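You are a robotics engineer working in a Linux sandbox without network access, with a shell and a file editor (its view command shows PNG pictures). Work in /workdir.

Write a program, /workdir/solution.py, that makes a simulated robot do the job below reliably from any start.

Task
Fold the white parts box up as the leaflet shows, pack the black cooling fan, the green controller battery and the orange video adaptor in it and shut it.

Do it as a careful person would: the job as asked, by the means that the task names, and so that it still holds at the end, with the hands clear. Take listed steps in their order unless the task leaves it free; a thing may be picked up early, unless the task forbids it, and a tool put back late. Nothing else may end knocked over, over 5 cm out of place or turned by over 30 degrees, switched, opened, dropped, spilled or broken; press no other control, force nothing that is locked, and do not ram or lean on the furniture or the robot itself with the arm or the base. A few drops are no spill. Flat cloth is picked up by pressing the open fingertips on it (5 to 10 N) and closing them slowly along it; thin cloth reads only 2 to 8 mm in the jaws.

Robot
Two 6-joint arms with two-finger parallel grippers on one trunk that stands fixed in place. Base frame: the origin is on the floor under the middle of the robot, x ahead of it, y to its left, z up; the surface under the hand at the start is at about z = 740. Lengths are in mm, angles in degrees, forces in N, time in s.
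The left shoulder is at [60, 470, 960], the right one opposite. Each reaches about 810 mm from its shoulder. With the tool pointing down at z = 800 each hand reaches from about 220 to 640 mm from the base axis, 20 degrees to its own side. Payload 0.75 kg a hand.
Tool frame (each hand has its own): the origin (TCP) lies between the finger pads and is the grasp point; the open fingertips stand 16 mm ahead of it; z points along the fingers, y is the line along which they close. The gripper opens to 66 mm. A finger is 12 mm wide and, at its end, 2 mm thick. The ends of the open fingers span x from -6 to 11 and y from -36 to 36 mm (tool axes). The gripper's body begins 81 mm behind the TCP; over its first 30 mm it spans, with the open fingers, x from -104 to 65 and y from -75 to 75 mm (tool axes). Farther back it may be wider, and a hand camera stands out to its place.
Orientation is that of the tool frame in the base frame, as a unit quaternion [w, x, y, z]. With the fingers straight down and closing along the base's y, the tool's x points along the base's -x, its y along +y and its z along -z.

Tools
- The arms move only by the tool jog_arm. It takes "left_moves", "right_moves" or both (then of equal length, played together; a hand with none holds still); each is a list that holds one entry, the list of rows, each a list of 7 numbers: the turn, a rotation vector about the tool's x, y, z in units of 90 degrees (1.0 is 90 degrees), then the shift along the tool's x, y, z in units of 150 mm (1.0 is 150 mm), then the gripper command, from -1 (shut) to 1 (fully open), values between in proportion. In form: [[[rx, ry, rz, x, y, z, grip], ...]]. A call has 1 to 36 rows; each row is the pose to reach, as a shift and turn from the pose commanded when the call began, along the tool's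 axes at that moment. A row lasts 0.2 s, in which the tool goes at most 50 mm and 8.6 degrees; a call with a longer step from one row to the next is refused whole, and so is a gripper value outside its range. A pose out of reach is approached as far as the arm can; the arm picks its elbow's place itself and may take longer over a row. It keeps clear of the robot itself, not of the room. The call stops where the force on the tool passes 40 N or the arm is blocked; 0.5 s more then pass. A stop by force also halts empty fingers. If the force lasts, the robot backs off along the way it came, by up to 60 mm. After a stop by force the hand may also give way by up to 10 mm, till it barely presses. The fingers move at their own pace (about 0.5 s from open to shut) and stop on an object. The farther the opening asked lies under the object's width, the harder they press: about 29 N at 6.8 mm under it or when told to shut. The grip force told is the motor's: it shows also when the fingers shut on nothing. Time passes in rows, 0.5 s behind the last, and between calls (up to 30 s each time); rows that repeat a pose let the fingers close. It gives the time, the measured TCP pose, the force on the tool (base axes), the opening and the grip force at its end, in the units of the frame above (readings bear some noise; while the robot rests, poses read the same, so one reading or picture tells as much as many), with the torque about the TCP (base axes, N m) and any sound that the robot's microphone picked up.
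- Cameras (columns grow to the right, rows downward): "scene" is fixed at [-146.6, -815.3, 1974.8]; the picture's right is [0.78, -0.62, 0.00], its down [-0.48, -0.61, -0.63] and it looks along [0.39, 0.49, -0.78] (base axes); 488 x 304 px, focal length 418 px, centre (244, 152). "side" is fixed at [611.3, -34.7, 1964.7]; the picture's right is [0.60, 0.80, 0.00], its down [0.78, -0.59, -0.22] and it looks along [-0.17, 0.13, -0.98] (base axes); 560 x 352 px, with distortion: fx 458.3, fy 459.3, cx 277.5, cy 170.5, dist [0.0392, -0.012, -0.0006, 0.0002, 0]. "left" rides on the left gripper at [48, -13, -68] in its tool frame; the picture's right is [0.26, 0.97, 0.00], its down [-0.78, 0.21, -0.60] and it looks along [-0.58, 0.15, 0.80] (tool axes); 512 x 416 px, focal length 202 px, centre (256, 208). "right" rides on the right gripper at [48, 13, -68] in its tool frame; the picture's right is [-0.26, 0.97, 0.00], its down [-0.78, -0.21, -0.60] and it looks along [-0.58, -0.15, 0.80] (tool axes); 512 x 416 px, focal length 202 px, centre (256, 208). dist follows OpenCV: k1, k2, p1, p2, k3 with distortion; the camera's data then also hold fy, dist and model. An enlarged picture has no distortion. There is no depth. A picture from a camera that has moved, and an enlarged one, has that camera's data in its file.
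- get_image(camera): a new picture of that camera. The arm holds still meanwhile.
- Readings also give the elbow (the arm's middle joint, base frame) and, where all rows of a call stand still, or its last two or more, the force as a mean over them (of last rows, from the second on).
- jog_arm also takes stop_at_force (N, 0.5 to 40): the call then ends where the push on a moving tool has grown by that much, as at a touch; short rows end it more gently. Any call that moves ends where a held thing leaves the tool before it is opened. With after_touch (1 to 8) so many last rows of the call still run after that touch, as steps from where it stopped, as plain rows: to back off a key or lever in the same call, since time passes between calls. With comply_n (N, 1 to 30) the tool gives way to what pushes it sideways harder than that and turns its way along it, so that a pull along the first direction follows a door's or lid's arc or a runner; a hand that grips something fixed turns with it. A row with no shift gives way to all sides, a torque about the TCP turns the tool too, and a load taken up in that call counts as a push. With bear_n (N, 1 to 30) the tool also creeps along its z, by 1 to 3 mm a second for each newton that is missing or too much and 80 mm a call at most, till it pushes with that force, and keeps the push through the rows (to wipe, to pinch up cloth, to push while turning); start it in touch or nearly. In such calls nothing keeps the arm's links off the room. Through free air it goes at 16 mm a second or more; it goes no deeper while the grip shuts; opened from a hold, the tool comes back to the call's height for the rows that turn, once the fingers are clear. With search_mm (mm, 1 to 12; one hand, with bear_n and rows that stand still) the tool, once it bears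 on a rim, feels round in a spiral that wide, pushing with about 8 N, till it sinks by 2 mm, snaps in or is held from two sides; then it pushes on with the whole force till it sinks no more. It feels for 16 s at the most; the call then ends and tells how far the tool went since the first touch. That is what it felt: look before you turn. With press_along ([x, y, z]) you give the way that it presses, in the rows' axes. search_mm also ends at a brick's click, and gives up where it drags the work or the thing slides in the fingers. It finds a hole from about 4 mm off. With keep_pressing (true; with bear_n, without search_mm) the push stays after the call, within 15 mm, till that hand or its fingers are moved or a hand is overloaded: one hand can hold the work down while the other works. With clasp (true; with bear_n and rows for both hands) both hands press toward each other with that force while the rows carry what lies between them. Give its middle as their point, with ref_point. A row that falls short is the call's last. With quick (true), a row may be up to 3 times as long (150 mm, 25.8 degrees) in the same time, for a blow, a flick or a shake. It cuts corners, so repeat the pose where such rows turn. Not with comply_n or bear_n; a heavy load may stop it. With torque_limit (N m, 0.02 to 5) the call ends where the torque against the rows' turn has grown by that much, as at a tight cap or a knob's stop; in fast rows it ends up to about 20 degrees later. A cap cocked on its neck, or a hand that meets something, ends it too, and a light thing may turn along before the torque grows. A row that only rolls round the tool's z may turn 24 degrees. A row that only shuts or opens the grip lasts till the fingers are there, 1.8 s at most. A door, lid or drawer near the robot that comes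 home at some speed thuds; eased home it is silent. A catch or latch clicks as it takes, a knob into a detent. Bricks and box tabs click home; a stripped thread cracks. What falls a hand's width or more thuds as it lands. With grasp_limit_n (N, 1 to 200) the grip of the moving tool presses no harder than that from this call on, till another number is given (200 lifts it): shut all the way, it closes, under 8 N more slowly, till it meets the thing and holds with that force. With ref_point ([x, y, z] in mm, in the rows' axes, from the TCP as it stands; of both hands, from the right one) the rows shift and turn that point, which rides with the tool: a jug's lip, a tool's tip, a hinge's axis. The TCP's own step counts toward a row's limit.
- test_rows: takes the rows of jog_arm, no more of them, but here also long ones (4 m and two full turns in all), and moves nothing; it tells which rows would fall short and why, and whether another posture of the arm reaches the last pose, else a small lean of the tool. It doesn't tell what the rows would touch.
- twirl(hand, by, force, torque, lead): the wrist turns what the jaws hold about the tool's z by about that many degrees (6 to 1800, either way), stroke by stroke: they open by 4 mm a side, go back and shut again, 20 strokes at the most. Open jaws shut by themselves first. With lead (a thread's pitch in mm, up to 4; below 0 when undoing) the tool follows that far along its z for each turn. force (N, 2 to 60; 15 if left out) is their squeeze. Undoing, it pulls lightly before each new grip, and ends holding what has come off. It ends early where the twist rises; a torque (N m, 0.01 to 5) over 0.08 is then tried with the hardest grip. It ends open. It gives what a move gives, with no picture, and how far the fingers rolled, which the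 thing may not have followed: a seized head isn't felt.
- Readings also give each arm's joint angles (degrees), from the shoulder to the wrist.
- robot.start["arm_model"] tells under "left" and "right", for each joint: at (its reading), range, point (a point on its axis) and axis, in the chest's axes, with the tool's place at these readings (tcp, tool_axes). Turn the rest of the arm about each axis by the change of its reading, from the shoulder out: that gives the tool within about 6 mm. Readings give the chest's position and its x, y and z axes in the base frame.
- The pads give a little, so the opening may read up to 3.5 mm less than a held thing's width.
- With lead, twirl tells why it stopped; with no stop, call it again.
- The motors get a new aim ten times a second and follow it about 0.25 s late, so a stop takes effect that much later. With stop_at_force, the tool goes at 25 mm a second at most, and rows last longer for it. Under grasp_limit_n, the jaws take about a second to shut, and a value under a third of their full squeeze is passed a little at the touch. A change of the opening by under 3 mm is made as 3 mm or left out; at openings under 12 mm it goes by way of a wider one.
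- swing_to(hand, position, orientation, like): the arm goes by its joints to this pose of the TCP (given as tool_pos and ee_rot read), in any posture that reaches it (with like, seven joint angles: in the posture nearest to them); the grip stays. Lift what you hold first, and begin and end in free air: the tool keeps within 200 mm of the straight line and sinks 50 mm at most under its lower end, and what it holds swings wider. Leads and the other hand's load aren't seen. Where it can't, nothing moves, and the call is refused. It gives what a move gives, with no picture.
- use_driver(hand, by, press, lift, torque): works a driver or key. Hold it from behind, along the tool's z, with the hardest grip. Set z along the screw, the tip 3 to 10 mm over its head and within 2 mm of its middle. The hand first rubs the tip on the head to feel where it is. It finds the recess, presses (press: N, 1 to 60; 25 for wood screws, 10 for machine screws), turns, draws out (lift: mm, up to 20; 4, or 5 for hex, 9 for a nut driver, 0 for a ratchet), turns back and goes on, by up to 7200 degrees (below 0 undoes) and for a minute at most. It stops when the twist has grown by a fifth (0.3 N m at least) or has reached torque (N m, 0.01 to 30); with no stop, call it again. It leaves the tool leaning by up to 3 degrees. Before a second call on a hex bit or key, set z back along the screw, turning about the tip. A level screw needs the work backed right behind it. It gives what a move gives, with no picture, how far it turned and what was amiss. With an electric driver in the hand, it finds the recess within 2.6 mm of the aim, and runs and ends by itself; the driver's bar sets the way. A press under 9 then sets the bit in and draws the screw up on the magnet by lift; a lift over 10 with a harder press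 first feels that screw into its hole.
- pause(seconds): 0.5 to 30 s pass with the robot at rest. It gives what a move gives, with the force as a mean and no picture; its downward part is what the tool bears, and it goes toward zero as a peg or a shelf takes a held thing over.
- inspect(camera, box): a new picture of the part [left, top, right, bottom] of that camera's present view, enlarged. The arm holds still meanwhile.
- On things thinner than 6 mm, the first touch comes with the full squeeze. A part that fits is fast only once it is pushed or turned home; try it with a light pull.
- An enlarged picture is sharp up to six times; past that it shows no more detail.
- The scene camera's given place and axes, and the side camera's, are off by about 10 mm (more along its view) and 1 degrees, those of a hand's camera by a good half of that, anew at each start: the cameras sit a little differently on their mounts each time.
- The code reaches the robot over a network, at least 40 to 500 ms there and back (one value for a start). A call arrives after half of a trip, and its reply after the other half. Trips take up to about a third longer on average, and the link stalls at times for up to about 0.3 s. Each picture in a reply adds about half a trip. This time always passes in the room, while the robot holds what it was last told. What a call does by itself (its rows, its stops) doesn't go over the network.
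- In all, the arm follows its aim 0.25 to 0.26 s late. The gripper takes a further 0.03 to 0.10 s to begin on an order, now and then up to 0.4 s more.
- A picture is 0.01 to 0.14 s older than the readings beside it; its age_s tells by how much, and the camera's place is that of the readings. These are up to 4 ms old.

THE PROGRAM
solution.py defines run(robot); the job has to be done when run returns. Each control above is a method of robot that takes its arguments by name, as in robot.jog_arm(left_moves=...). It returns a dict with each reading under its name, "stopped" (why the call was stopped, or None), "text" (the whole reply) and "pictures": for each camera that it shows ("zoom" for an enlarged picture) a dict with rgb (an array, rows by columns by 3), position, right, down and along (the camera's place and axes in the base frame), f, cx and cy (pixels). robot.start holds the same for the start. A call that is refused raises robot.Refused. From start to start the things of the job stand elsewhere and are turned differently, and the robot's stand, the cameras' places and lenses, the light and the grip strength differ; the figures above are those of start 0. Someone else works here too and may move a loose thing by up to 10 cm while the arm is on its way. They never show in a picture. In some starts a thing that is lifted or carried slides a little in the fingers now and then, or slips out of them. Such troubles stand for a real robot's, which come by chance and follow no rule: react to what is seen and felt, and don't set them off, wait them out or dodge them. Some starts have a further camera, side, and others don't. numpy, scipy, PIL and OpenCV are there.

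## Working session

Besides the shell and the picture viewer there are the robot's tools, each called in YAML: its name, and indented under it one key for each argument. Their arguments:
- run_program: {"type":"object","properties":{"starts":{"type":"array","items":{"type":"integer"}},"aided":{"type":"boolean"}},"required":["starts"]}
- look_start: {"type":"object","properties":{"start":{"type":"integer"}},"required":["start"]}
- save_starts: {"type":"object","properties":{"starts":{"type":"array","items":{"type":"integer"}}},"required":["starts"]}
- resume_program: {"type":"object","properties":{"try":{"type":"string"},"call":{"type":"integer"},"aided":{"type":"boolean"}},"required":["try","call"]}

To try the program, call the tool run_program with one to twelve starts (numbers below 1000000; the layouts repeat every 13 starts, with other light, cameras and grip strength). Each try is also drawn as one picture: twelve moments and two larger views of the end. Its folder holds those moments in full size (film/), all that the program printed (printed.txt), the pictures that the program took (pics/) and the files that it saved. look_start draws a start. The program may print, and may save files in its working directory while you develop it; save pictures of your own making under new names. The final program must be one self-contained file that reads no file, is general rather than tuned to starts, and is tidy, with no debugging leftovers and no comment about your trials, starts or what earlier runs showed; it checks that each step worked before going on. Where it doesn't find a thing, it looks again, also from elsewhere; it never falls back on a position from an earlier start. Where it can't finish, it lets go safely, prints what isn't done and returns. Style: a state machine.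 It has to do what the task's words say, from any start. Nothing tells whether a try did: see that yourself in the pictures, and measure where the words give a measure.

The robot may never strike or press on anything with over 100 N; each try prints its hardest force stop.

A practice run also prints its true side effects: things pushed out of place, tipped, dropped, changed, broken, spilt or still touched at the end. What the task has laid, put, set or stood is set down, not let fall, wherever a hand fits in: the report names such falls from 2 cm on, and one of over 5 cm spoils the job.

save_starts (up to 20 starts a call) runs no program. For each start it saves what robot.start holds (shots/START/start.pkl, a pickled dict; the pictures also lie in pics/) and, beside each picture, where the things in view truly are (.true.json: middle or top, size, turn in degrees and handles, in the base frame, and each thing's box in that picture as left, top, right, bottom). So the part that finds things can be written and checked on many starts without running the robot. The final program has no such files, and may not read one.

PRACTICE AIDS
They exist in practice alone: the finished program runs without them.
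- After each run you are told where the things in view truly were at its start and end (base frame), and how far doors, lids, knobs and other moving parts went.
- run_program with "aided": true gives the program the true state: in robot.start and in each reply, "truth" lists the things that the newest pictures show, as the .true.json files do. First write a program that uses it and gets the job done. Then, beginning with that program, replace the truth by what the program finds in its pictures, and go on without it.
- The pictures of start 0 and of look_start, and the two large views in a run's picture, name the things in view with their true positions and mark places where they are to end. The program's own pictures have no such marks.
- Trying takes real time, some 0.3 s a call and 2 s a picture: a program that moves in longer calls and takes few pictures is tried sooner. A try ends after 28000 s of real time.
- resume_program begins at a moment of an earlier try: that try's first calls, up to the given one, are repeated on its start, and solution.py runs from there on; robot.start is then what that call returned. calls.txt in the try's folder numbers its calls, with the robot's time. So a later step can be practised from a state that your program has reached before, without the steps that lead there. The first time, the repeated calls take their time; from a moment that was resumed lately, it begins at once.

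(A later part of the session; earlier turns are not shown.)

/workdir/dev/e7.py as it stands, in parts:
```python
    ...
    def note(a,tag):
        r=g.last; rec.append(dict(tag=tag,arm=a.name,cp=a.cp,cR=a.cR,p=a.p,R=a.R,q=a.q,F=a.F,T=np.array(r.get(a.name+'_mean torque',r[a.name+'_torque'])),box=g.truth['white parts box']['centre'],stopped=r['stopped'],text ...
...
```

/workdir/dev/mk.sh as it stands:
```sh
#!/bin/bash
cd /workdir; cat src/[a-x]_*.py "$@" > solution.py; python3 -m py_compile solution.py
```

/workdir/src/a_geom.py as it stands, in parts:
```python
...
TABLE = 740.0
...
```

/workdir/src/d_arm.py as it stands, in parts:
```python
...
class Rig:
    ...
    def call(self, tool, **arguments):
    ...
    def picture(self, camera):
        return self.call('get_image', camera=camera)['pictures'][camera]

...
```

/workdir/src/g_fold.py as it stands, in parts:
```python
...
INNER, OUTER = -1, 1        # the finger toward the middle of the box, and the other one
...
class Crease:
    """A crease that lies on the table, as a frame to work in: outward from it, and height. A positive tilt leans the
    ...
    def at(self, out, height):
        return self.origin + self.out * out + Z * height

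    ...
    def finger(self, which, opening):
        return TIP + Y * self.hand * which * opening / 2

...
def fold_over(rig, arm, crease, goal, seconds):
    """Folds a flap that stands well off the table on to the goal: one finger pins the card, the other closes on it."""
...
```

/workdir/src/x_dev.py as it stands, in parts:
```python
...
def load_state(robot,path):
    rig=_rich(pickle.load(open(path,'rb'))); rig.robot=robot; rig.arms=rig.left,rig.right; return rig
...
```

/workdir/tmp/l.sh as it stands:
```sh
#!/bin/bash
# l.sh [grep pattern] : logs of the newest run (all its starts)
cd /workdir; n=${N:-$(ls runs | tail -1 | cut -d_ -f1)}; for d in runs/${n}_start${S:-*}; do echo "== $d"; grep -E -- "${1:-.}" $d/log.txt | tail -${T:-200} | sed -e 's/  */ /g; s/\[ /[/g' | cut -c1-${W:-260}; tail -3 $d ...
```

run_program:
  starts: [1,3,9,12]
  aided: true

```text
start 1: the program ran to its end; ended at 566 s after 269 calls; force stops 0; side effects: none; picture: runs/035_start1/film.png
truly, at the start (base frame, mm): white parts box middle [445.0, 85.0, 741.0], turned 8.0 degrees; black cooling fan middle [330.0, -191.0, 748.0], turned -58.0 degrees; white parts box inside top [445.0, 86.0, 743.0], turned 8.0 degrees; green controller battery middle [455.0, -177.0, 748.0], turned 96.0 degrees; orange video adaptor middle [597.0, -122.0, 748.0], turned -104.0 degrees; white parts box left side middle [337.0, 69.0, 741.0], turned to 0.0 degrees (shut 90.0, open 0.0); white parts box left back ear middle [323.0, 167.0, 741.0], turned to 0.0 degrees (shut 90.0, open 0.0); white parts box left front ear middle [351.0, -32.0, 741.0], turned to -0.0 degrees (shut 90.0, open 0.0); white parts box back wall middle [431.0, 183.0, 741.0], turned to -0.0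 degrees (shut 90.0, open 0.0); white parts box front wall middle [459.0, -14.0, 741.0], turned to -0.0 degrees (shut 90.0, open 0.0); white parts box wall top middle [463.0, -39.0, 741.0], turned to -0.0 degrees (shut 90.0, open 0.0); white parts box left lid wing middle [319.0, 265.0, 741.0], turned to 0.0 degrees (shut 90.0, open 0.0); white parts box inner wall middle [466.0, -65.0, 741.0], turned to 0.0 degrees (shut 90.0, open 0.0); white parts box lid middle [418.0, 276.0, 741.0], turned to 0.0 degrees (shut 90.0, open 0.0); white parts box right side middle [553.0, 100.0, 741.0], turned to 0.0 degrees (shut 90.0, open 0.0); white parts box right back ear middle [539.0, 198.0, 741.0], turned to 0.0 degrees (shut 90.0, open 0.0)
truly, at the end (base frame, mm): white parts box middle [404.0, 136.0, 741.0], turned 22.0 degrees; black cooling fan middle [330.0, -191.0, 748.0], turned -58.0 degrees; white parts box inside top [403.0, 138.0, 743.0], turned 22.0 degrees; green controller battery middle [455.0, -177.0, 748.0], turned 96.0 degrees; orange video adaptor middle [597.0, -122.0, 748.0], turned -104.0 degrees; white parts box right side middle [488.0, 169.0, 764.0], turned to 80.6 degrees (shut 90.0, open 0.0); white parts box right front ear middle [525.0, 75.0, 764.0], turned to -1.0 degrees (shut 90.0, open 0.0); white parts box right back ear middle [452.0, 261.0, 764.0], turned to -1.0 degrees (shut 90.0, open 0.0); white parts box front wall middle [440.0, 44.0, 742.0], turned to 0.2 degrees (shut 90.0, open 0.0); white parts box back wall middle [367.0, 228.0, 742.0], turned to 0.0 degrees (shut 90.0, open 0.0); white parts box wall top middle [450.0, 20.0, 742.0], turned to -0.1 degrees (shut 90.0, open 0.0); white parts box inner wall middle [459.0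, -4.0, 742.0], turned to -0.0 degrees (shut 90.0, open 0.0); white parts box left side middle [319.0, 103.0, 764.0], turned to 79.6 degrees (shut 90.0, open 0.0); white parts box right lid wing middle [424.0, 355.0, 742.0], turned to 0.3 degrees (shut 90.0, open 0.0); white parts box left front ear middle [357.0, 8.0, 764.0], turned to -0.9 degrees (shut 90.0, open 0.0); white parts box left back ear middle [283.0, 194.0, 763.0], turned to -0.9 degrees (shut 90.0, open 0.0)
truly, parts that move: white parts box left side turns from 90 (shut) to 0 (open) degrees: 0 at the start, 0 to 136.3 on the way, 79.6 at the end; white parts box left back ear turns from 90 (shut) to 0 (open) degrees: 0 at the start, -4.4 to 0.3 on the way, -0.9 at the end; white parts box left front ear turns from 90 (shut) to 0 (open) degrees: -0 at the start, -4.4 to 0.1 on the way, -0.9 at the end; white parts box back wall turns from 90 (shut) to 0 (open) degrees: -0 at the start, -0.9 to 0.3 on the way, 0 at the end; white parts box front wall turns from 90 (shut) to 0 (open) degrees: -0 at the start, -0 to 0.6 on the way, 0.2 at the end; white parts box wall top turns from 90 (shut) to 0 (open) degrees: -0 at the start, -0.1 to -0 on the way, -0.1 at the end; white parts box left lid wing turns from 90 (shut) to 0 (open) degrees: 0 at the start, 0 to 0.3 on the way, 0.3 at the end; white parts box inner wall turns from 90 (shut) to 0 (open) degrees: 0 at the start, 0 to 0 on the way, -0 at the end

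start 3: the program ran to its end; ended at 182 s after 89 calls; force stops 0; side effects: none; picture: runs/035_start3/film.png
truly, at the start (base frame, mm): white parts box middle [308.0, 171.0, 741.0], turned -13.0 degrees; black cooling fan middle [280.0, -77.0, 748.0], turned -96.0 degrees; white parts box inside top [309.0, 173.0, 743.0], turned -13.0 degrees; green controller battery middle [512.0, -174.0, 748.0], turned -41.0 degrees; orange video adaptor middle [547.0, 8.0, 748.0], turned 144.0 degrees; white parts box right back ear middle [437.0, 243.0, 741.0], turned to 0.0 degrees (shut 90.0, open 0.0); white parts box right lid wing middle [449.0, 340.0, 741.0], turned to 0.0 degrees (shut 90.0, open 0.0); white parts box right side middle [415.0, 146.0, 741.0], turned to 0.0 degrees (shut 90.0, open 0.0); white parts box back wall middle [331.0, 268.0, 741.0], turned to -0.0 degrees (shut 90.0, open 0.0); white parts box lid middle [352.0, 359.0, 741.0], turned to 0.0 degrees (shut 90.0, open 0.0); white parts box lid flap middle [372.0, 447.0, 741.0], turned to 0.0 degrees (shut 90.0, open 0.0); white parts box inner wall middle [274.0, 24.0, 741.0], turned to 0.0 degrees (shut 90.0, open 0.0); white parts box right front ear middle [392.0, 47.0, 741.0], turned to -0.0 degrees (shut 90.0, open 0.0); white parts box wall top middle [280.0, 49.0, 741.0], turned to -0.0 degrees (shut 90.0, open 0.0); white parts box front wall middle [286.0, 74.0, 741.0], turned to -0.0 degrees (shut 90.0, open 0.0); leaflet middle [746.0, 180.0, 873.0], turned -85.0 degrees
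truly, at the end (base frame, mm): white parts box middle [335.0, 170.0, 742.0], turned -14.0 degrees; black cooling fan middle [280.0, -77.0, 748.0], turned -96.0 degrees; white parts box inside top [336.0, 171.0, 743.0], turned -14.0 degrees; green controller battery middle [512.0, -174.0, 748.0], turned -41.0 degrees; orange video adaptor middle [547.0, 8.0, 748.0], turned 144.0 degrees; white parts box right back ear middle [465.0, 238.0, 742.0], turned to 0.1 degrees (shut 90.0, open 0.0); white parts box right side middle [441.0, 143.0, 742.0], turned to 0.1 degrees (shut 90.0, open 0.0); white parts box back wall middle [360.0, 266.0, 741.0], turned to 0.0 degrees (shut 90.0, open 0.0); white parts box right lid wing middle [480.0, 335.0, 742.0], turned to 0.0 degrees (shut 90.0, open 0.0); white parts box lid middle [383.0, 357.0, 741.0], turned to -0.0 degrees (shut 90.0, open 0.0); white parts box right front ear middle [416.0, 44.0, 742.0], turned to -0.0 degrees (shut 90.0, open 0.0); white parts box front wall middle [311.0, 74.0, 742.0], turned to -0.0 degrees (shut 90.0, open 0.0); white parts box left back ear middle [254.0, 292.0, 742.0], turned to 0.1 degrees (shut 90.0, open 0.0); white parts box left side middle [230.0, 197.0, 742.0], turned to 0.1 degrees (shut 90.0, open 0.0); white parts box wall top middle [305.0, 48.0, 742.0], turned to 0.0 degrees (shut 90.0, open 0.0); white parts box inner wall middle [298.0, 24.0, 741.0], turned to 0.0 degrees (shut 90.0, open 0.0)
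truly, parts that move: white parts box right back ear turns from 90 (shut) to 0 (open) degrees: 0 at the start, 0 to 0.1 on the way, 0.1 at the end; white parts box right lid wing turns from 90 (shut) to 0 (open) degrees: 0 at the start, 0 to 0 on the way, 0 at the end; white parts box right side turns from 90 (shut) to 0 (open) degrees: 0 at the start, 0 to 0.1 on the way, 0.1 at the end; white parts box back wall turns from 90 (shut) to 0 (open) degrees: -0 at the start, -0 to -0 on the way, 0 at the end; white parts box lid turns from 90 (shut) to 0 (open) degrees: 0 at the start, 0 to 0 on the way, -0 at the end; white parts box lid flap turns from 90 (shut) to 0 (open) degrees: 0 at the start, 0 to 0 on the way, 0 at the end; white parts box inner wall turns from 90 (shut) to 0 (open) degrees: 0 at the start, 0 to 0 on the way, 0 at the end; white parts box right front ear turns from 90 (shut) to 0 (open) degrees: -0 at the start, -0 to -0 on the way, -0 at the end
FAILED the box does not slide as it should

start 9: the program ran to its end; ended at 6 s after 4 calls; force stops 0; side effects: none; picture: runs/035_start9/film.png
truly, at the start (base frame, mm): white parts box middle [515.0, 177.0, 741.0], turned 166.0 degrees; black cooling fan middle [688.0, -180.0, 748.0], turned -96.0 degrees; white parts box inside top [515.0, 175.0, 743.0], turned 166.0 degrees; green controller battery middle [473.0, -189.0, 748.0], turned 159.0 degrees; orange video adaptor middle [593.0, -197.0, 748.0], turned 52.0 degrees; white parts box right back ear middle [386.0, 107.0, 741.0], turned to 0.0 degrees (shut 90.0, open 0.0); white parts box right side middle [409.0, 203.0, 741.0], turned to 0.0 degrees (shut 90.0, open 0.0); white parts box right lid wing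 middle [372.0, 10.0, 741.0], turned to 0.0 degrees (shut 90.0, open 0.0); white parts box back wall middle [492.0, 81.0, 741.0], turned to -0.0 degrees (shut 90.0, open 0.0); white parts box lid middle [469.0, -11.0, 741.0], turned to 0.0 degrees (shut 90.0, open 0.0); white parts box right front ear middle [434.0, 302.0, 741.0], turned to -0.0 degrees (shut 90.0, open 0.0); white parts box lid flap middle [448.0, -98.0, 741.0], turned to 0.0 degrees (shut 90.0, open 0.0); white parts box front wall middle [539.0, 274.0, 741.0], turned to -0.0 degrees (shut 90.0, open 0.0); white parts box left back ear middle [598.0, 55.0, 741.0], turned to 0.0 degrees (shut 90.0, open 0.0); white parts box wall top middle [545.0, 299.0, 741.0], turned to -0.0 degrees (shut 90.0, open 0.0); white parts box left lid wing middle [565.0, -37.0, 741.0], turned to 0.0 degrees (shut 90.0, open 0.0)
truly, at the end (base frame, mm): white parts box middle [515.0, 177.0, 741.0], turned 166.0 degrees; black cooling fan middle [688.0, -180.0, 748.0], turned -96.0 degrees; white parts box inside top [515.0, 175.0, 743.0], turned 166.0 degrees; green controller battery middle [473.0, -189.0, 748.0], turned 159.0 degrees; orange video adaptor middle [593.0, -197.0, 748.0], turned 52.0 degrees; green test plug middle [465.0, -388.0, 745.0], turned 90.0 degrees; red test plug middle [495.0, -412.0, 745.0], turned 90.0 degrees; yellow test plug middle [525.0, -404.0, 745.0], turned 90.0 degrees; white parts box right front ear middle [434.0, 302.0, 741.0], turned to -0.0 degrees (shut 90.0, open 0.0); white test plug middle [555.0, -396.0, 745.0], turned 90.0 degrees; black test plug middle [585.0, -388.0, 745.0], turned 90.0 degrees; blue test plug middle [615.0, -412.0, 745.0], turned 90.0 degrees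; white parts box inner wall middle [551.0, 323.0, 741.0], turned to 0.0 degrees (shut 90.0, open 0.0); white parts box wall top middle [545.0, 299.0, 741.0], turned to -0.0 degrees (shut 90.0, open 0.0); white parts box front wall middle [539.0, 274.0, 741.0], turned to -0.0 degrees (shut 90.0, open 0.0); orange test plug middle [645.0, -404.0, 745.0], turned 90.0 degrees
truly, parts that move: white parts box right back ear turns from 90 (shut) to 0 (open) degrees: 0 at the start, 0 to 0 on the way, 0 at the end; white parts box right side turns from 90 (shut) to 0 (open) degrees: 0 at the start, 0 to 0 on the way, 0 at the end; white parts box right lid wing turns from 90 (shut) to 0 (open) degrees: 0 at the start, 0 to 0 on the way, 0 at the end; white parts box back wall turns from 90 (shut) to 0 (open) degrees: -0 at the start, -0 to -0 on the way, -0 at the end; white parts box lid turns from 90 (shut) to 0 (open) degrees: 0 at the start, 0 to 0 on the way, 0 at the end; white parts box right front ear turns from 90 (shut) to 0 (open) degrees: -0 at the start, -0 to -0 on the way, -0 at the end; white parts box lid flap turns from 90 (shut) to 0 (open) degrees: 0 at the start, 0 to 0 on the way, 0 at the end; white parts box front wall turns from 90 (shut) to 0 (open) degrees: -0 at the start, -0 to -0 on the way, -0 at the end
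FAILED the flat box does not show in the scene camera

start 12: the program ran to its end; ended at 570 s after 232 calls; force stops 1, the hardest at 40 N; side effects: parts box is still touched; picture: runs/035_start12/film.png
truly, at the start (base frame, mm): white parts box middle [437.0, 334.0, 741.0], turned 157.0 degrees; black cooling fan middle [386.0, -158.0, 748.0], turned 108.0 degrees; white parts box inside top [437.0, 333.0, 743.0], turned 157.0 degrees; green controller battery middle [338.0, -29.0, 748.0], turned -59.0 degrees; orange video adaptor middle [622.0, -200.0, 748.0], turned -114.0 degrees; white parts box right lid wing middle [269.0, 193.0, 741.0], turned to 0.0 degrees (shut 90.0, open 0.0); white parts box lid middle [361.0, 157.0, 741.0], turned to 0.0 degrees (shut 90.0, open 0.0); white parts box lid flap middle [326.0, 75.0, 741.0], turned to 0.0 degrees (shut 90.0, open 0.0); white parts box back wall middle [398.0, 243.0, 741.0], turned to -0.0 degrees (shut 90.0, open 0.0); white parts box right back ear middle [298.0, 287.0, 741.0], turned to 0.0 degrees (shut 90.0, open 0.0); white parts box left lid wing middle [451.0, 115.0, 741.0], turned to 0.0 degrees (shut 90.0, open 0.0); white parts box left back ear middle [499.0, 201.0, 741.0], turned to 0.0 degrees (shut 90.0, open 0.0); white parts box right side middle [337.0, 377.0, 741.0], turned to 0.0 degrees (shut 90.0, open 0.0); white parts box left side middle [538.0, 291.0, 741.0], turned to 0.0 degrees (shut 90.0, open 0.0); yellow test plug middle [475.0, -304.0, 745.0], turned 90.0 degrees; white parts box front wall middle [477.0, 426.0, 741.0], turned to -0.0 degrees (shut 90.0, open 0.0)
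truly, at the end (base frame, mm): white parts box middle [407.0, 398.0, 741.0], turned 141.0 degrees; black cooling fan middle [386.0, -158.0, 748.0], turned 108.0 degrees; white parts box inside top [406.0, 397.0, 743.0], turned 141.0 degrees; green controller battery middle [338.0, -29.0, 748.0], turned -59.0 degrees; orange video adaptor middle [622.0, -200.0, 748.0], turned -114.0 degrees; white parts box left side middle [480.0, 338.0, 762.0], turned to 67.8 degrees (shut 90.0, open 0.0); white parts box left front ear middle [545.0, 416.0, 762.0], turned to 0.2 degrees (shut 90.0, open 0.0); white parts box left back ear middle [418.0, 262.0, 762.0], turned to 0.5 degrees (shut 90.0, open 0.0); white parts box front wall middle [470.0, 475.0, 742.0], turned to 0.3 degrees (shut 90.0, open 0.0); white parts box back wall middle [344.0, 321.0, 742.0], turned to 0.1 degrees (shut 90.0, open 0.0); white parts box wall top middle [487.0, 495.0, 742.0], turned to -0.1 degrees (shut 90.0, open 0.0); white parts box right side middle [339.0, 454.0, 764.0], turned to 86.4 degrees (shut 90.0, open 0.0); white parts box inner wall middle [503.0, 514.0, 742.0], turned to -0.0 degrees (shut 90.0, open 0.0); white parts box right front ear middle [399.0, 536.0, 764.0], turned to -11.1 degrees (shut 90.0, open 0.0); white parts box right back ear middle [273.0, 381.0, 764.0], turned to -11.5 degrees (shut 90.0, open 0.0); white parts box left lid wing middle [359.0, 184.0, 742.0], turned to 0.1 degrees (shut 90.0, open 0.0)
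truly, parts that move: white parts box right lid wing turns from 90 (shut) to 0 (open) degrees: 0 at the start, 0 to 0.2 on the way, 0.2 at the end; white parts box lid turns from 90 (shut) to 0 (open) degrees: 0 at the start, -0.1 to 0 on the way, 0 at the end; white parts box lid flap turns from 90 (shut) to 0 (open) degrees: 0 at the start, 0 to 0 on the way, 0 at the end; white parts box back wall turns from 90 (shut) to 0 (open) degrees: -0 at the start, -0 to 0.2 on the way, 0.1 at the end; white parts box right back ear turns from 90 (shut) to 0 (open) degrees: 0 at the start, -26 to 0.1 on the way, -11.5 at the end; white parts box left lid wing turns from 90 (shut) to 0 (open) degrees: 0 at the start, 0 to 0.1 on the way, 0.1 at the end; white parts box left back ear turns from 90 (shut) to 0 (open) degrees: 0 at the start, 0 to 0.5 on the way, 0.5 at the end; white parts box right side turns from 90 (shut) to 0 (open) degrees: 0 at the start, 0 to 147 on the way, 86.4 at the end
FAILED stopped in row 3 (left hand): the force on the tool passed its limit at 40 N (the readings are from after the stop); the commanded pose is now the measured one
```

```bash
cd /workdir; W=170 tmp/l.sh
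```

```text
== runs/035_start1
159s misfit [0.9 1. 0.9 1. 0.8 0.9 1. 1.1 1.6 0.4 0.6 0.5 1.2 1.1 1.1 3.3 1.2 1.5 1.4 1.1] [0.4 0.2 -0.2 0.4 -0.9 -1.2 -0. -1.2 -0.2 -0.1 -0.1 -0. 1.1 0.1 1.8 -0.3 0.1 0.
159s shift [1.5 -5.3 -0.3]
172s #70 --- side- -1 at 0: [411, 107, 741] 8 
172s try (16, 8, 30, 2)
182s level -1.0 -1.0 gap 0.1
188s #79 closed: [410, 106, 741] 8 | l e[-0.3 3.1 0.3] F[-4 5 11] w59.2 g8.1
193s planned [58.2 41.6 53.9] inside 15.7
193s #80 cranked: [405, 106, 742] 7 | l e[-2.9 1.8 -8.2] F[-3 3 2] w0.0 g0.1
196s #81 scooped: [407, 107, 741] 7 | l e[-0.2 -0.9 0.8] F[0 -1 -5] w65.7 g0.0
202s #85 --- side- 1 at 0: [407, 107, 741] 7 
202s try (22, 6, 30, 2)
211s level -0.7 -1.4 gap 0.3
217s #93 closed: [405, 106, 741] 7 | l e[-1.8 2.9 0.1] F[4 -6 16] w60.5 g5.8
222s planned [60.2 41.9 54.4] inside 17.0
222s #94 cranked: [397, 107, 741] 6 | l e[-5.1 2.4 -11.5] F[-6 6 4] w0.0 g5.2
225s #95 scooped: [400, 106, 742] 7 | l e[-1.6 -2.5 1.8] F[-1 0 -6] w65.5 g0.1
231s #99 --- side- -1 at 0: [400, 106, 742] 7 
231s try (22, 10, 20, 2)
240s level -1.1 -1.0 gap 0.0
246s #107 closed: [398, 106, 741] 6 | l e[-1.4 2.3 0.3] F[3 -7 17] w59.8 g8.2
252s planned [60.2 42.1 53.8] inside 16.3
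252s #108 cranked: [396, 107, 741] 6 side-=22 | l e[-3.2 2.7 -11.3] F[0 0 2] w12.1 g0.0
255s #109 scooped: [402, 107, 741] 7 | l e[-1. -0.9 1.4] F[0 -1 -7] w66.1 g0.1
256s #113 --- side- -1 at 22: [402, 107, 741] 7 
271s #121 closed: [401, 107, 741] 7 | l e[2.5 -0.4 -1.2] F[0 2 19] w61.0 g7.4
278s planned [83.8 42. 47. ] inside 20.2
278s #122 cranked: [397, 109, 742] 7 side-=128 | l e[-2.7 -0.3 -12.6] F[0 1 4] w2.7 g11.7
281s #123 scooped: [406, 112, 742] 8 side-=66 | l e[1. -3.5 0.1] F[0 -1 -6] w66.1 g0.1
283s #127 --- side- -1 at 66: [406, 112, 742] 8 
295s planned 150 inside 34.0 w 18.8
295s #135 folded: [404, 110, 741] 8 side-=135 front ear-=-2 back ear-=-2 | l e[-9.4 -3.9 -1.7] F[-13 11 16] w17.8 g3.2
306s #136 held: [405, 110, 741] 8 | l e[-8.7 -4.1 -1.7] F[-8 6 16] w17.8 g3.5
309s #137 released: [414, 113, 742] 9 side-=80 | l e[1.9 -4.2 3.8] F[0 -1 -7] w66.1 g0.0
311s #141 --- side- -1 at 80: [414, 113, 742] 9 
323s planned 158 inside 34.0 w 14.9
323s #149 folded: [416, 112, 741] 10 side-=136 front ear-=-4 back ear-=-4 | l e[-10.4 -5.1 -1.5] F[-13 11 18] w14.2 g3.4
334s #150 held: [416, 111, 741] 10 | l e[-9.9 -5.4 -1.5] F[-8 5 17] w14.0 g3.4
337s #151 released: [427, 116, 742] 10 side-=81 | l e[1. -2.9 1.4] F[0 0 -7] w65.7 g0.1
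343s #155 --- side- 1 at 81: [427, 116, 742] 10 
355s planned 166 inside 34.0 w 10.7
355s #163 folded: [432, 114, 741] 10 side-=136 | l e[-12.1 -7.3 -1.3] F[-14 9 19] w10.8 g5.3
366s #164 held: [433, 113, 741] 10 | l e[-11.8 -7.9 -1.3] F[-8 4 18] w10.6 g5.0
370s #165 released: [458, 124, 742] 12 side-=81 | l e[3.7 -3.2 3.2] F[1 -1 -6] w66.1 g0.0
385s #174 --- side+ 1 at 1: [426, 123, 741] 20 
385s try (14, 6, 40, 2)
393s level -1.2 -1.6 gap 0.1
399s #181 closed: [427, 124, 741] 20 | l e[-1. 2.8 -0.2] F[7 -4 16] w63.2 g6.7
404s planned [62.6 41.6 55.8] inside 19.7
404s #182 cranked: [430, 131, 741] 21 | l e[-7.9 8.4 -16.2] F[0 0 4] w0.0 g0.1
407s #183 scooped: [430, 130, 741] 21 | l e[0.7 3.4 -0.2] F[9 -6 -3] w66.1 g0.0
408s #187 --- side+ 1 at 0: [430, 130, 741] 21 
408s try (16, 8, 30, 2)
419s level -1.5 -1.5 gap 0.2
425s #196 closed: [433, 131, 741] 22 | l e[4. 1.7 0.3] F[1 0 13] w59.0 g6.2
430s planned [60.2 41.7 53.2] inside 15.5
430s #197 cranked: [438, 135, 742] 23 | l e[-8. 5.5 -17.9] F[0 -2 3] w0.0 g22.2
433s #198 scooped: [433, 132, 741] 22 | l e[1.7 0.2 2.3] F[1 -2 -6] w65.9 g0.1
434s #202 --- side+ 1 at 0: [433, 132, 741] 22 
434s try (22, 6, 30, 2)
443s level -1.6 -1.7 gap 0.1
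448s #209 closed: [436, 133, 741] 22 | l e[1.4 2.8 0.2] F[-8 5 21] w61.9 g5.5
453s planned [62.2 41.8 54.9] inside 18.4
453s #210 cranked: [440, 140, 741] 23 | l e[-12.2 2.9 -18.7] F[-1 -2 8] w0.0 g0.1
456s #211 scooped: [439, 140, 741] 23 | l e[-0.5 3.4 -0. ] F[4 -3 -6] w66.1 g0.0
458s #215 --- side+ 1 at 0: [439, 140, 741] 23 
458s try (22, 10, 20, 2)
468s level -1.3 -1.6 gap -0.1
474s #224 closed: [438, 140, 741] 23 | l e[-0.5 -0.9 0.3] F[6 -3 16] w60.5 g9.3
480s planned [60.2 41.8 54.4] inside 17.0
480s #225 cranked: [438, 144, 741] 24 side+=23 | l e[-10.4 4.1 -18.2] F[1 -2 4] w0.0 g0.1
483s #226 scooped: [433, 141, 741] 24 | l e[3.2 -1.7 4.4] F[2 -1 -5] w65.7 g0.0
484s #230 --- side+ 1 at 23: [433, 141, 741] 24 
498s #238 closed: [433, 141, 741] 24 | l e[-2.3 0.8 -2. ] F[-6 4 22] w61.6 g6.7
506s planned [86.9 42. 46. ] inside 21.1
506s #239 cranked: [426, 143, 741] 23 side+=129 | l e[-6.8 6. -15.3] F[1 -2 7] w2.5 g10.8
510s #240 scooped: [422, 141, 741] 23 side+=70 | l e[2.3 1.2 -0.3] F[0 0 -6] w65.7 g0.1
512s #244 --- side+ 1 at 70: [422, 141, 741] 23 
524s planned 150 inside 34.0 w 18.8
524s #252 folded: [421, 142, 741] 23 side+=136 front ear+=-2 back ear+=-2 | l e[6.6 6.4 -1.6] F[7 -3 16] w18.5 g4.0
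535s #253 held: [421, 142, 741] 23 | l e[5.9 6.8 -1.6] F[6 -2 18] w18.4 g3.3
538s #254 released: [415, 140, 741] 22 side+=80 | l e[5.5 -0.2 3.4] F[1 -1 -6] w66.1 g0.0
539s #258 --- side+ 1 at 80: [415, 140, 741] 22 
552s planned 158 inside 34.0 w 14.9
552s #266 folded: [413, 141, 741] 22 side+=136 | l e[9.9 11.2 -1.8] F[7 -2 14] w13.9 g3.7
562s #267 held: [412, 141, 741] 22 | l e[9.2 11.7 -1.8] F[6 1 15] w13.9 g3.6
566s #268 released: [404, 136, 741] 22 side+=81 | l e[4.4 1.5 3.2] F[-1 -1 -6] w66.1 g0.2
566s saved sides after call 269
== runs/035_start12
172s misfit [1.4 0.8 1. 0.9 0.4 1.1 0.9 0.7 1.6 1.4 1.3 1.3 1.1 2. 1.6 2.1 1. 1.3 2.7 1.1] [1. -0.1 0.3 -4.1 -1.4 1.6 -2. 1. 0.4 0.2 -0. -0. 1.5 -0.3 0.6 -0.1 0. -0. ] [-
172s shift [1.7 6.6 0.1]
181s #63 --- side+ 1 at 0: [437, 334, 741] 157 
181s try (16, 8, 30, 2)
196s level -0.2 -0.7 gap -0.1
202s #72 closed: [435, 336, 741] 157 | l e[-2.4 0.2 0.4] F[1 -1 8] w58.6 g6.1
207s planned [58. 42. 53.4] inside 15.1
207s #73 cranked: [431, 339, 741] 157 | l e[-0.7 2.7 -3.2] F[-4 1 2] w3.4 g0.0
211s #74 scooped: [431, 339, 741] 157 | l e[0.5 0.9 0.7] F[-2 0 -6] w66.0 g0.2
213s #78 --- side+ 1 at 0: [431, 339, 741] 157 
213s try (22, 6, 30, 2)
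228s level -0.4 -0.5 gap -0.2
234s #87 closed: [427, 341, 741] 157 | l e[-4.7 0.4 0. ] F[1 2 19] w58.6 g5.8
239s planned [58. 41.7 53.4] inside 15.1
239s #88 cranked: [420, 344, 741] 158 | l e[-3.6 1.3 -8.2] F[-3 1 1] w0.0 g0.1
242s #89 scooped: [420, 344, 741] 158 | l e[0.1 -0.4 -0.6] F[-1 0 -6] w66.0 g0.0
245s #93 --- side+ 1 at 0: [420, 344, 741] 158 
245s try (22, 10, 20, 2)
258s level -0.3 -0.7 gap 0.3
264s #101 closed: [419, 345, 741] 158 | l e[-3. 0.6 0.4] F[-1 1 14] w56.2 g8.9
271s planned [56.1 41.8 52. ] inside 12.7
271s #102 cranked: [416, 347, 742] 158 side+=17 | l e[-3.3 2. -5.5] F[-3 2 2] w9.7 g0.1
274s #103 scooped: [416, 347, 742] 158 | l e[-0.1 0.3 1.2] F[-2 -1 -6] w66.0 g0.2
277s #107 --- side+ 1 at 17: [416, 347, 742] 158 
295s #115 closed: [415, 348, 741] 158 | l e[1. -0.6 -0.8] F[-2 0 14] w61.4 g8.0
303s planned [76.7 42. 50. ] inside 19.4
303s #116 cranked: [427, 341, 741] 157 side+=61 | l e[-1.7 1.8 -3.8] F[-4 1 6] w38.3 g6.1
306s #117 scooped: [431, 339, 742] 157 side+=33 | l e[2.5 0.2 1.7] F[-1 0 -7] w66.0 g0.0
309s #121 --- side+ 1 at 33: [431, 339, 742] 157 
328s planned 150 inside 24.7 w 13.0
328s #129 folded: [435, 338, 741] 157 side+=134 | l e[-2.9 1.8 -2.1] F[-5 0 11] w11.0 g4.2
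339s #130 held: [440, 335, 741] 157 side+=127 | l e[-1.3 1.2 -2.5] F[-11 2 14] w10.4 g0.2
343s #131 released: [448, 332, 742] 157 side+=78 | l e[5.4 -0.8 1.6] F[-1 0 -7] w65.6 g0.0
345s #135 --- side+ 1 at 78: [448, 332, 742] 157 
362s planned 158 inside 34.0 w 14.9
362s #143 folded: [447, 332, 741] 157 side+=141 front ear+=-14 back ear+=-14 | l e[-9. 3.9 -0.9] F[-15 6 21] w14.2 g8.4
373s #144 held: [448, 331, 741] 157 front ear+=-17 back ear+=-17 | l e[-7.6 3.5 -0.8] F[-8 4 19] w14.2 g5.7
376s #145 released: [458, 326, 741] 156 side+=84 front ear+=-6 back ear+=-6 | l e[1.1 0.6 -0.1] F[0 0 -6] w66.0 g0.1
379s #149 --- side+ 1 at 84: [458, 326, 741] 156 
396s planned 166 inside 34.0 w 10.7
396s #157 folded: [462, 325, 741] 157 side+=144 front ear+=-18 back ear+=-19 | l e[-6.6 5.4 -0.3] F[-13 4 23] w11.3 g9.2
407s #158 held: [463, 325, 741] 157 side+=147 front ear+=-26 back ear+=-26 | l e[-5.3 5.1 -0.8] F[-14 5 23] w10.4 g8.9
411s #159 released: [473, 320, 741] 156 side+=87 front ear+=-11 back ear+=-12 | l e[3.4 0.8 2.3] F[-1 0 -6] w65.6 g0.0
425s #168 --- side- -1 at 1: [463, 379, 742] 140 
425s try (22, 6, 30, 2)
437s level -0.7 -0.5 gap 0.1
443s #175 closed: [461, 380, 741] 140 | l e[-1.7 -0.6 -0.2] F[-3 1 20] w64.0 g3.4
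448s planned [64.6 42.1 55.8] inside 20.5
448s #176 cranked: [458, 375, 741] 139 | l e[-19.8 2.1 -19.3] F[0 0 3] w0.0 g13.4
452s #177 scooped: [456, 376, 741] 140 | l e[1.2 1.1 0.4] F[2 0 -6] w66.0 g0.1
454s #181 --- side- -1 at 1: [456, 376, 741] 140 
454s try (22, 10, 20, 2)
469s level -0.6 -0.5 gap -0.1
476s #190 closed: [453, 377, 741] 139 | l e[-4.7 1.7 -0.3] F[7 -2 16] w63.4 g8.7
482s planned [62.6 41.9 56. ] inside 19.9
482s #191 cranked: [443, 378, 741] 138 side-=27 | l e[-17. -0.8 -17.3] F[2 -1 3] w0.0 g4.7
486s #192 scooped: [441, 379, 741] 139 | l e[-4.6 1.4 -0.8] F[-1 0 -6] w65.5 g0.1
488s #196 --- side- -1 at 27: [441, 379, 741] 139 
506s #204 closed: [439, 380, 741] 139 side-=23 | l e[-1.5 1.1 -0.6] F[0 0 22] w58.8 g6.4
514s planned [89. 42. 43.5] inside 19.5
514s #205 cranked: [424, 388, 741] 140 side-=66 | l e[-2.1 -2.4 -3. ] F[2 -2 10] w37.8 g8.2
518s #206 scooped: [423, 390, 741] 140 side-=39 | l e[5.2 1. 6.4] F[2 0 -6] w65.6 g0.0
520s #210 --- side- -1 at 39: [423, 390, 741] 140 
538s planned 150 inside 27.4 w 15.1
538s #218 folded: [407, 397, 741] 140 side-=116 | l e[-4.5 -5. -1.6] F[6 -2 9] w13.0 g0.0
549s #219 held: [407, 397, 741] 140 | l e[-5.2 -4.9 -1.8] F[4 -1 9] w12.6 g0.0
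553s #220 released: [405, 400, 741] 140 side-=68 | l e[2. -0.4 3.4] F[0 0 -6] w66.0 g0.1
555s #224 --- side- -1 at 68: [405, 400, 741] 140 
 !! stopped in row 3 (left hand): the force on the tool passed its limit at 40 N (the readings are from after the stop); the commanded pose is now the measured one
FAILED stopped in row 3 (left hand): the force on the tool passed its limit at 40 N (the readings are from after the stop); the commanded pose is now the measured one
== runs/035_start3
151s misfit [1.6 1.7 0.7 1.2 0.9 1.1 1.4 0.7 1. 0.9 0.7 0.8 0.8 0.4 1.1 0.6 0.9 0.7 1. 0.6] [-0.5 0.1 0. 0.7 2.9 1. 0.7 -0.9 -0.4 0. -0.1 0. 1.2 0.3 1.1 -0.4 0. -0. ] [0.
151s shift [-6.9 0.1 0.2]
FAILED the box does not slide as it should
== runs/035_start9
FAILED the flat box does not show in the scene cameragrep: runs/035_start9/log.txt: No such file or directory
```

```bash
cd /workdir; sed -n 150,160p runs/035_start12/calls.txt | cut -c1-200; ls runs/035_start12 runs/035_start12/pics | head -80; cat > dev/f5.py <<'EOF'
@guarded
def run(robot):
    rig=load_state(robot,'/workdir/runs/035_start1/sides.pkl'); L=rig.left
    rig.locate(L); c=Crease(rig.box,'side+',1)
    def pause(s):
        rig.picture('left'); rig.call('inspect',camera='scene',box=[150,70,270,160])
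        if 'side' in robot.start['pictures'] or 1:
            try: rig.picture('side')
            except Failed: pass
        pin=L.at(c.finger(INNER,L.opening)); rig.note('A',(pin-c.origin)@c.out,pin[2]-TABLE)
    rig.pause=pause
    fold_over(rig,L,c,160,1)
EOF
dev/mk.sh dev/f5.py
```

```text
150 381.9 s jog_arm
151 383.3 s jog_arm
152 384.6 s jog_arm
153 386.4 s jog_arm
154 387.7 s jog_arm
155 389.0 s jog_arm
156 390.7 s jog_arm
157 396.0 s jog_arm
158 407.0 s pause
159 410.6 s jog_arm
160 411.2 s get_image
runs/035_start12:
calls.txt
film
film.png
log.txt
pics
printed.txt
solution.py
view00.pkl
view01.pkl
view02.pkl
view03.pkl
view04.pkl
view05.pkl
view06.pkl
view07.pkl
view08.pkl
view09.pkl
view10.pkl
view11.pkl
view12.pkl

runs/035_start12/pics:
000_left.json
000_left.png
000_right.json
000_right.png
000_scene.json
000_scene.png
000_side.json
000_side.png
001_scene.json
001_scene.png
005_scene.json
005_scene.png
006_right.json
006_right.png
010_right.json
010_right.png
012_right.json
012_right.png
014_right.json
014_right.png
017_right.json
017_right.png
020_right.json
020_right.png
023_right.json
023_right.png
026_right.json
026_right.png
029_right.json
029_right.png
032_right.json
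032_right.png
035_right.json
035_right.png
037_right.json
037_right.png
040_right.json
040_right.png
043_left.json
043_left.png
047_left.json
047_left.png
050_left.json
050_left.png
051_left.json
051_left.png
055_left.json
055_left.png
059_left.json
059_left.png
063_left.json
063_left.png
066_left.json
066_left.png
068_left.json
068_left.png
071_left.json
```

resume_program:
  try: "035_start1"
  call: 269
  aided: true

```text
start 1: the program ran to its end; ended at 583 s after 14 calls; force stops 0; side effects: none; picture: runs/036_start1/film.png
truly, at the start (base frame, mm): white parts box middle [445.0, 85.0, 741.0], turned 8.0 degrees; black cooling fan middle [330.0, -191.0, 748.0], turned -58.0 degrees; white parts box inside top [445.0, 86.0, 743.0], turned 8.0 degrees; green controller battery middle [455.0, -177.0, 748.0], turned 96.0 degrees; orange video adaptor middle [597.0, -122.0, 748.0], turned -104.0 degrees; white parts box left side middle [337.0, 69.0, 741.0], turned to 0.0 degrees (shut 90.0, open 0.0); white parts box left back ear middle [323.0, 167.0, 741.0], turned to 0.0 degrees (shut 90.0, open 0.0); white parts box left front ear middle [351.0, -32.0, 741.0], turned to -0.0 degrees (shut 90.0, open 0.0); white parts box back wall middle [431.0, 183.0, 741.0], turned to -0.0 degrees (shut 90.0, open 0.0); white parts box front wall middle [459.0, -14.0, 741.0], turned to -0.0 degrees (shut 90.0, open 0.0); white parts box wall top middle [463.0, -39.0, 741.0], turned to -0.0 degrees (shut 90.0, open 0.0); white parts box left lid wing middle [319.0, 265.0, 741.0], turned to 0.0 degrees (shut 90.0, open 0.0); white parts box inner wall middle [466.0, -65.0, 741.0], turned to 0.0 degrees (shut 90.0, open 0.0); white parts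 box lid middle [418.0, 276.0, 741.0], turned to 0.0 degrees (shut 90.0, open 0.0); white parts box right side middle [553.0, 100.0, 741.0], turned to 0.0 degrees (shut 90.0, open 0.0); white parts box right back ear middle [539.0, 198.0, 741.0], turned to 0.0 degrees (shut 90.0, open 0.0)
truly, at the end (base frame, mm): white parts box middle [387.0, 131.0, 741.0], turned 21.0 degrees; black cooling fan middle [330.0, -191.0, 748.0], turned -58.0 degrees; white parts box inside top [387.0, 132.0, 743.0], turned 21.0 degrees; green controller battery middle [455.0, -177.0, 748.0], turned 96.0 degrees; orange video adaptor middle [597.0, -122.0, 748.0], turned -104.0 degrees; white parts box right side middle [471.0, 163.0, 764.0], turned to 80.6 degrees (shut 90.0, open 0.0); white parts box right front ear middle [509.0, 69.0, 764.0], turned to -1.1 degrees (shut 90.0, open 0.0); white parts box right back ear middle [436.0, 256.0, 764.0], turned to -1.1 degrees (shut 90.0, open 0.0); white parts box front wall middle [423.0, 38.0, 742.0], turned to 0.3 degrees (shut 90.0, open 0.0); white parts box back wall middle [351.0, 223.0, 742.0], turned to 0.0 degrees (shut 90.0, open 0.0); white parts box wall top middle [433.0, 14.0, 742.0], turned to -0.1 degrees (shut 90.0, open 0.0); white parts box inner wall middle [442.0, -10.0, 742.0], turned to -0.0 degrees (shut 90.0, open 0.0); white parts box left side middle [303.0, 98.0, 764.0], turned to 79.5 degrees (shut 90.0, open 0.0); white parts box right lid wing middle [409.0, 349.0, 742.0], turned to 0.3 degrees (shut 90.0, open 0.0); white parts box left front ear middle [339.0, 3.0, 764.0], turned to -0.8 degrees (shut 90.0, open 0.0); white parts box left back ear middle [267.0, 190.0, 763.0], turned to -0.9 degrees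 (shut 90.0, open 0.0)
truly, parts that move: white parts box left side turns from 90 (shut) to 0 (open) degrees: 0 at the start, 0 to 136.3 on the way, 79.5 at the end; white parts box left back ear turns from 90 (shut) to 0 (open) degrees: 0 at the start, -4.4 to 0.3 on the way, -0.9 at the end; white parts box left front ear turns from 90 (shut) to 0 (open) degrees: -0 at the start, -4.4 to 0.1 on the way, -0.8 at the end; white parts box back wall turns from 90 (shut) to 0 (open) degrees: -0 at the start, -0.9 to 0.3 on the way, 0 at the end; white parts box front wall turns from 90 (shut) to 0 (open) degrees: -0 at the start, -0 to 0.6 on the way, 0.3 at the end; white parts box wall top turns from 90 (shut) to 0 (open) degrees: -0 at the start, -0.1 to -0 on the way, -0.1 at the end; white parts box left lid wing turns from 90 (shut) to 0 (open) degrees: 0 at the start, 0 to 0.3 on the way, 0.3 at the end; white parts box inner wall turns from 90 (shut) to 0 (open) degrees: 0 at the start, 0 to 0 on the way, -0 at the end
```

```bash
cd /workdir; tmp/l.sh; ls runs/036_start1/pics | grep png; cat tmp/mont.py
```

```text
== runs/036_start1
579s planned 160 inside 34.0 w 13.8
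579s #279 folded: [399, 138, 741] 23 side+=136 | l e[8.9 10.7 -1.4] F[7 -3 13] w13.1 g3.9
579s A -21.5 3.3
579s #282 held: [399, 138, 741] 23 | l e[8.9 10.7 -1.4] F[7 -3 13] w13.1 g3.9
582s #283 released: [387, 131, 741] 21 side+=81 | l e[3. -2.4 4.2] F[0 0 -6] w65.7 g0.1
309_scene.png
310_left.png
311_scene.png
320_left.png
321_zoom.png
322_side.png
import sys,os
from PIL import Image, ImageDraw
out=sys.argv[1]; cols=int(sys.argv[2]); fs=sys.argv[3:]
ims=[Image.open(f).convert('RGB') for f in fs]
w=int(os.environ.get('W',380))
ims=[i.resize((w,int(i.height*w/i.width)),Image.LANCZOS) for i in ims]
rows=[ims[i:i+cols] for i in range(0,len(ims),cols)]
M=Image.new('RGB',(w*cols,sum(max(i.height for i in r) for r in rows))); y=0;k=0
for r in rows:
    for j,i in enumerate(r):
        ImageDraw.Draw(i).text((3,3),fs[k].split('/')[-1][:-4],fill='red'); M.paste(i,(w*j,y)); k+=1
    y+=max(i.height for i in r)
M.save(out)
```

```bash
cd /workdir; P=runs/036_start1/pics; W=560 python3 tmp/mont.py tmp/m.png 2 $P/320_left.png $P/321_zoom.png $P/322_side.png $P/310_left.png
```

```text
(no output)
```

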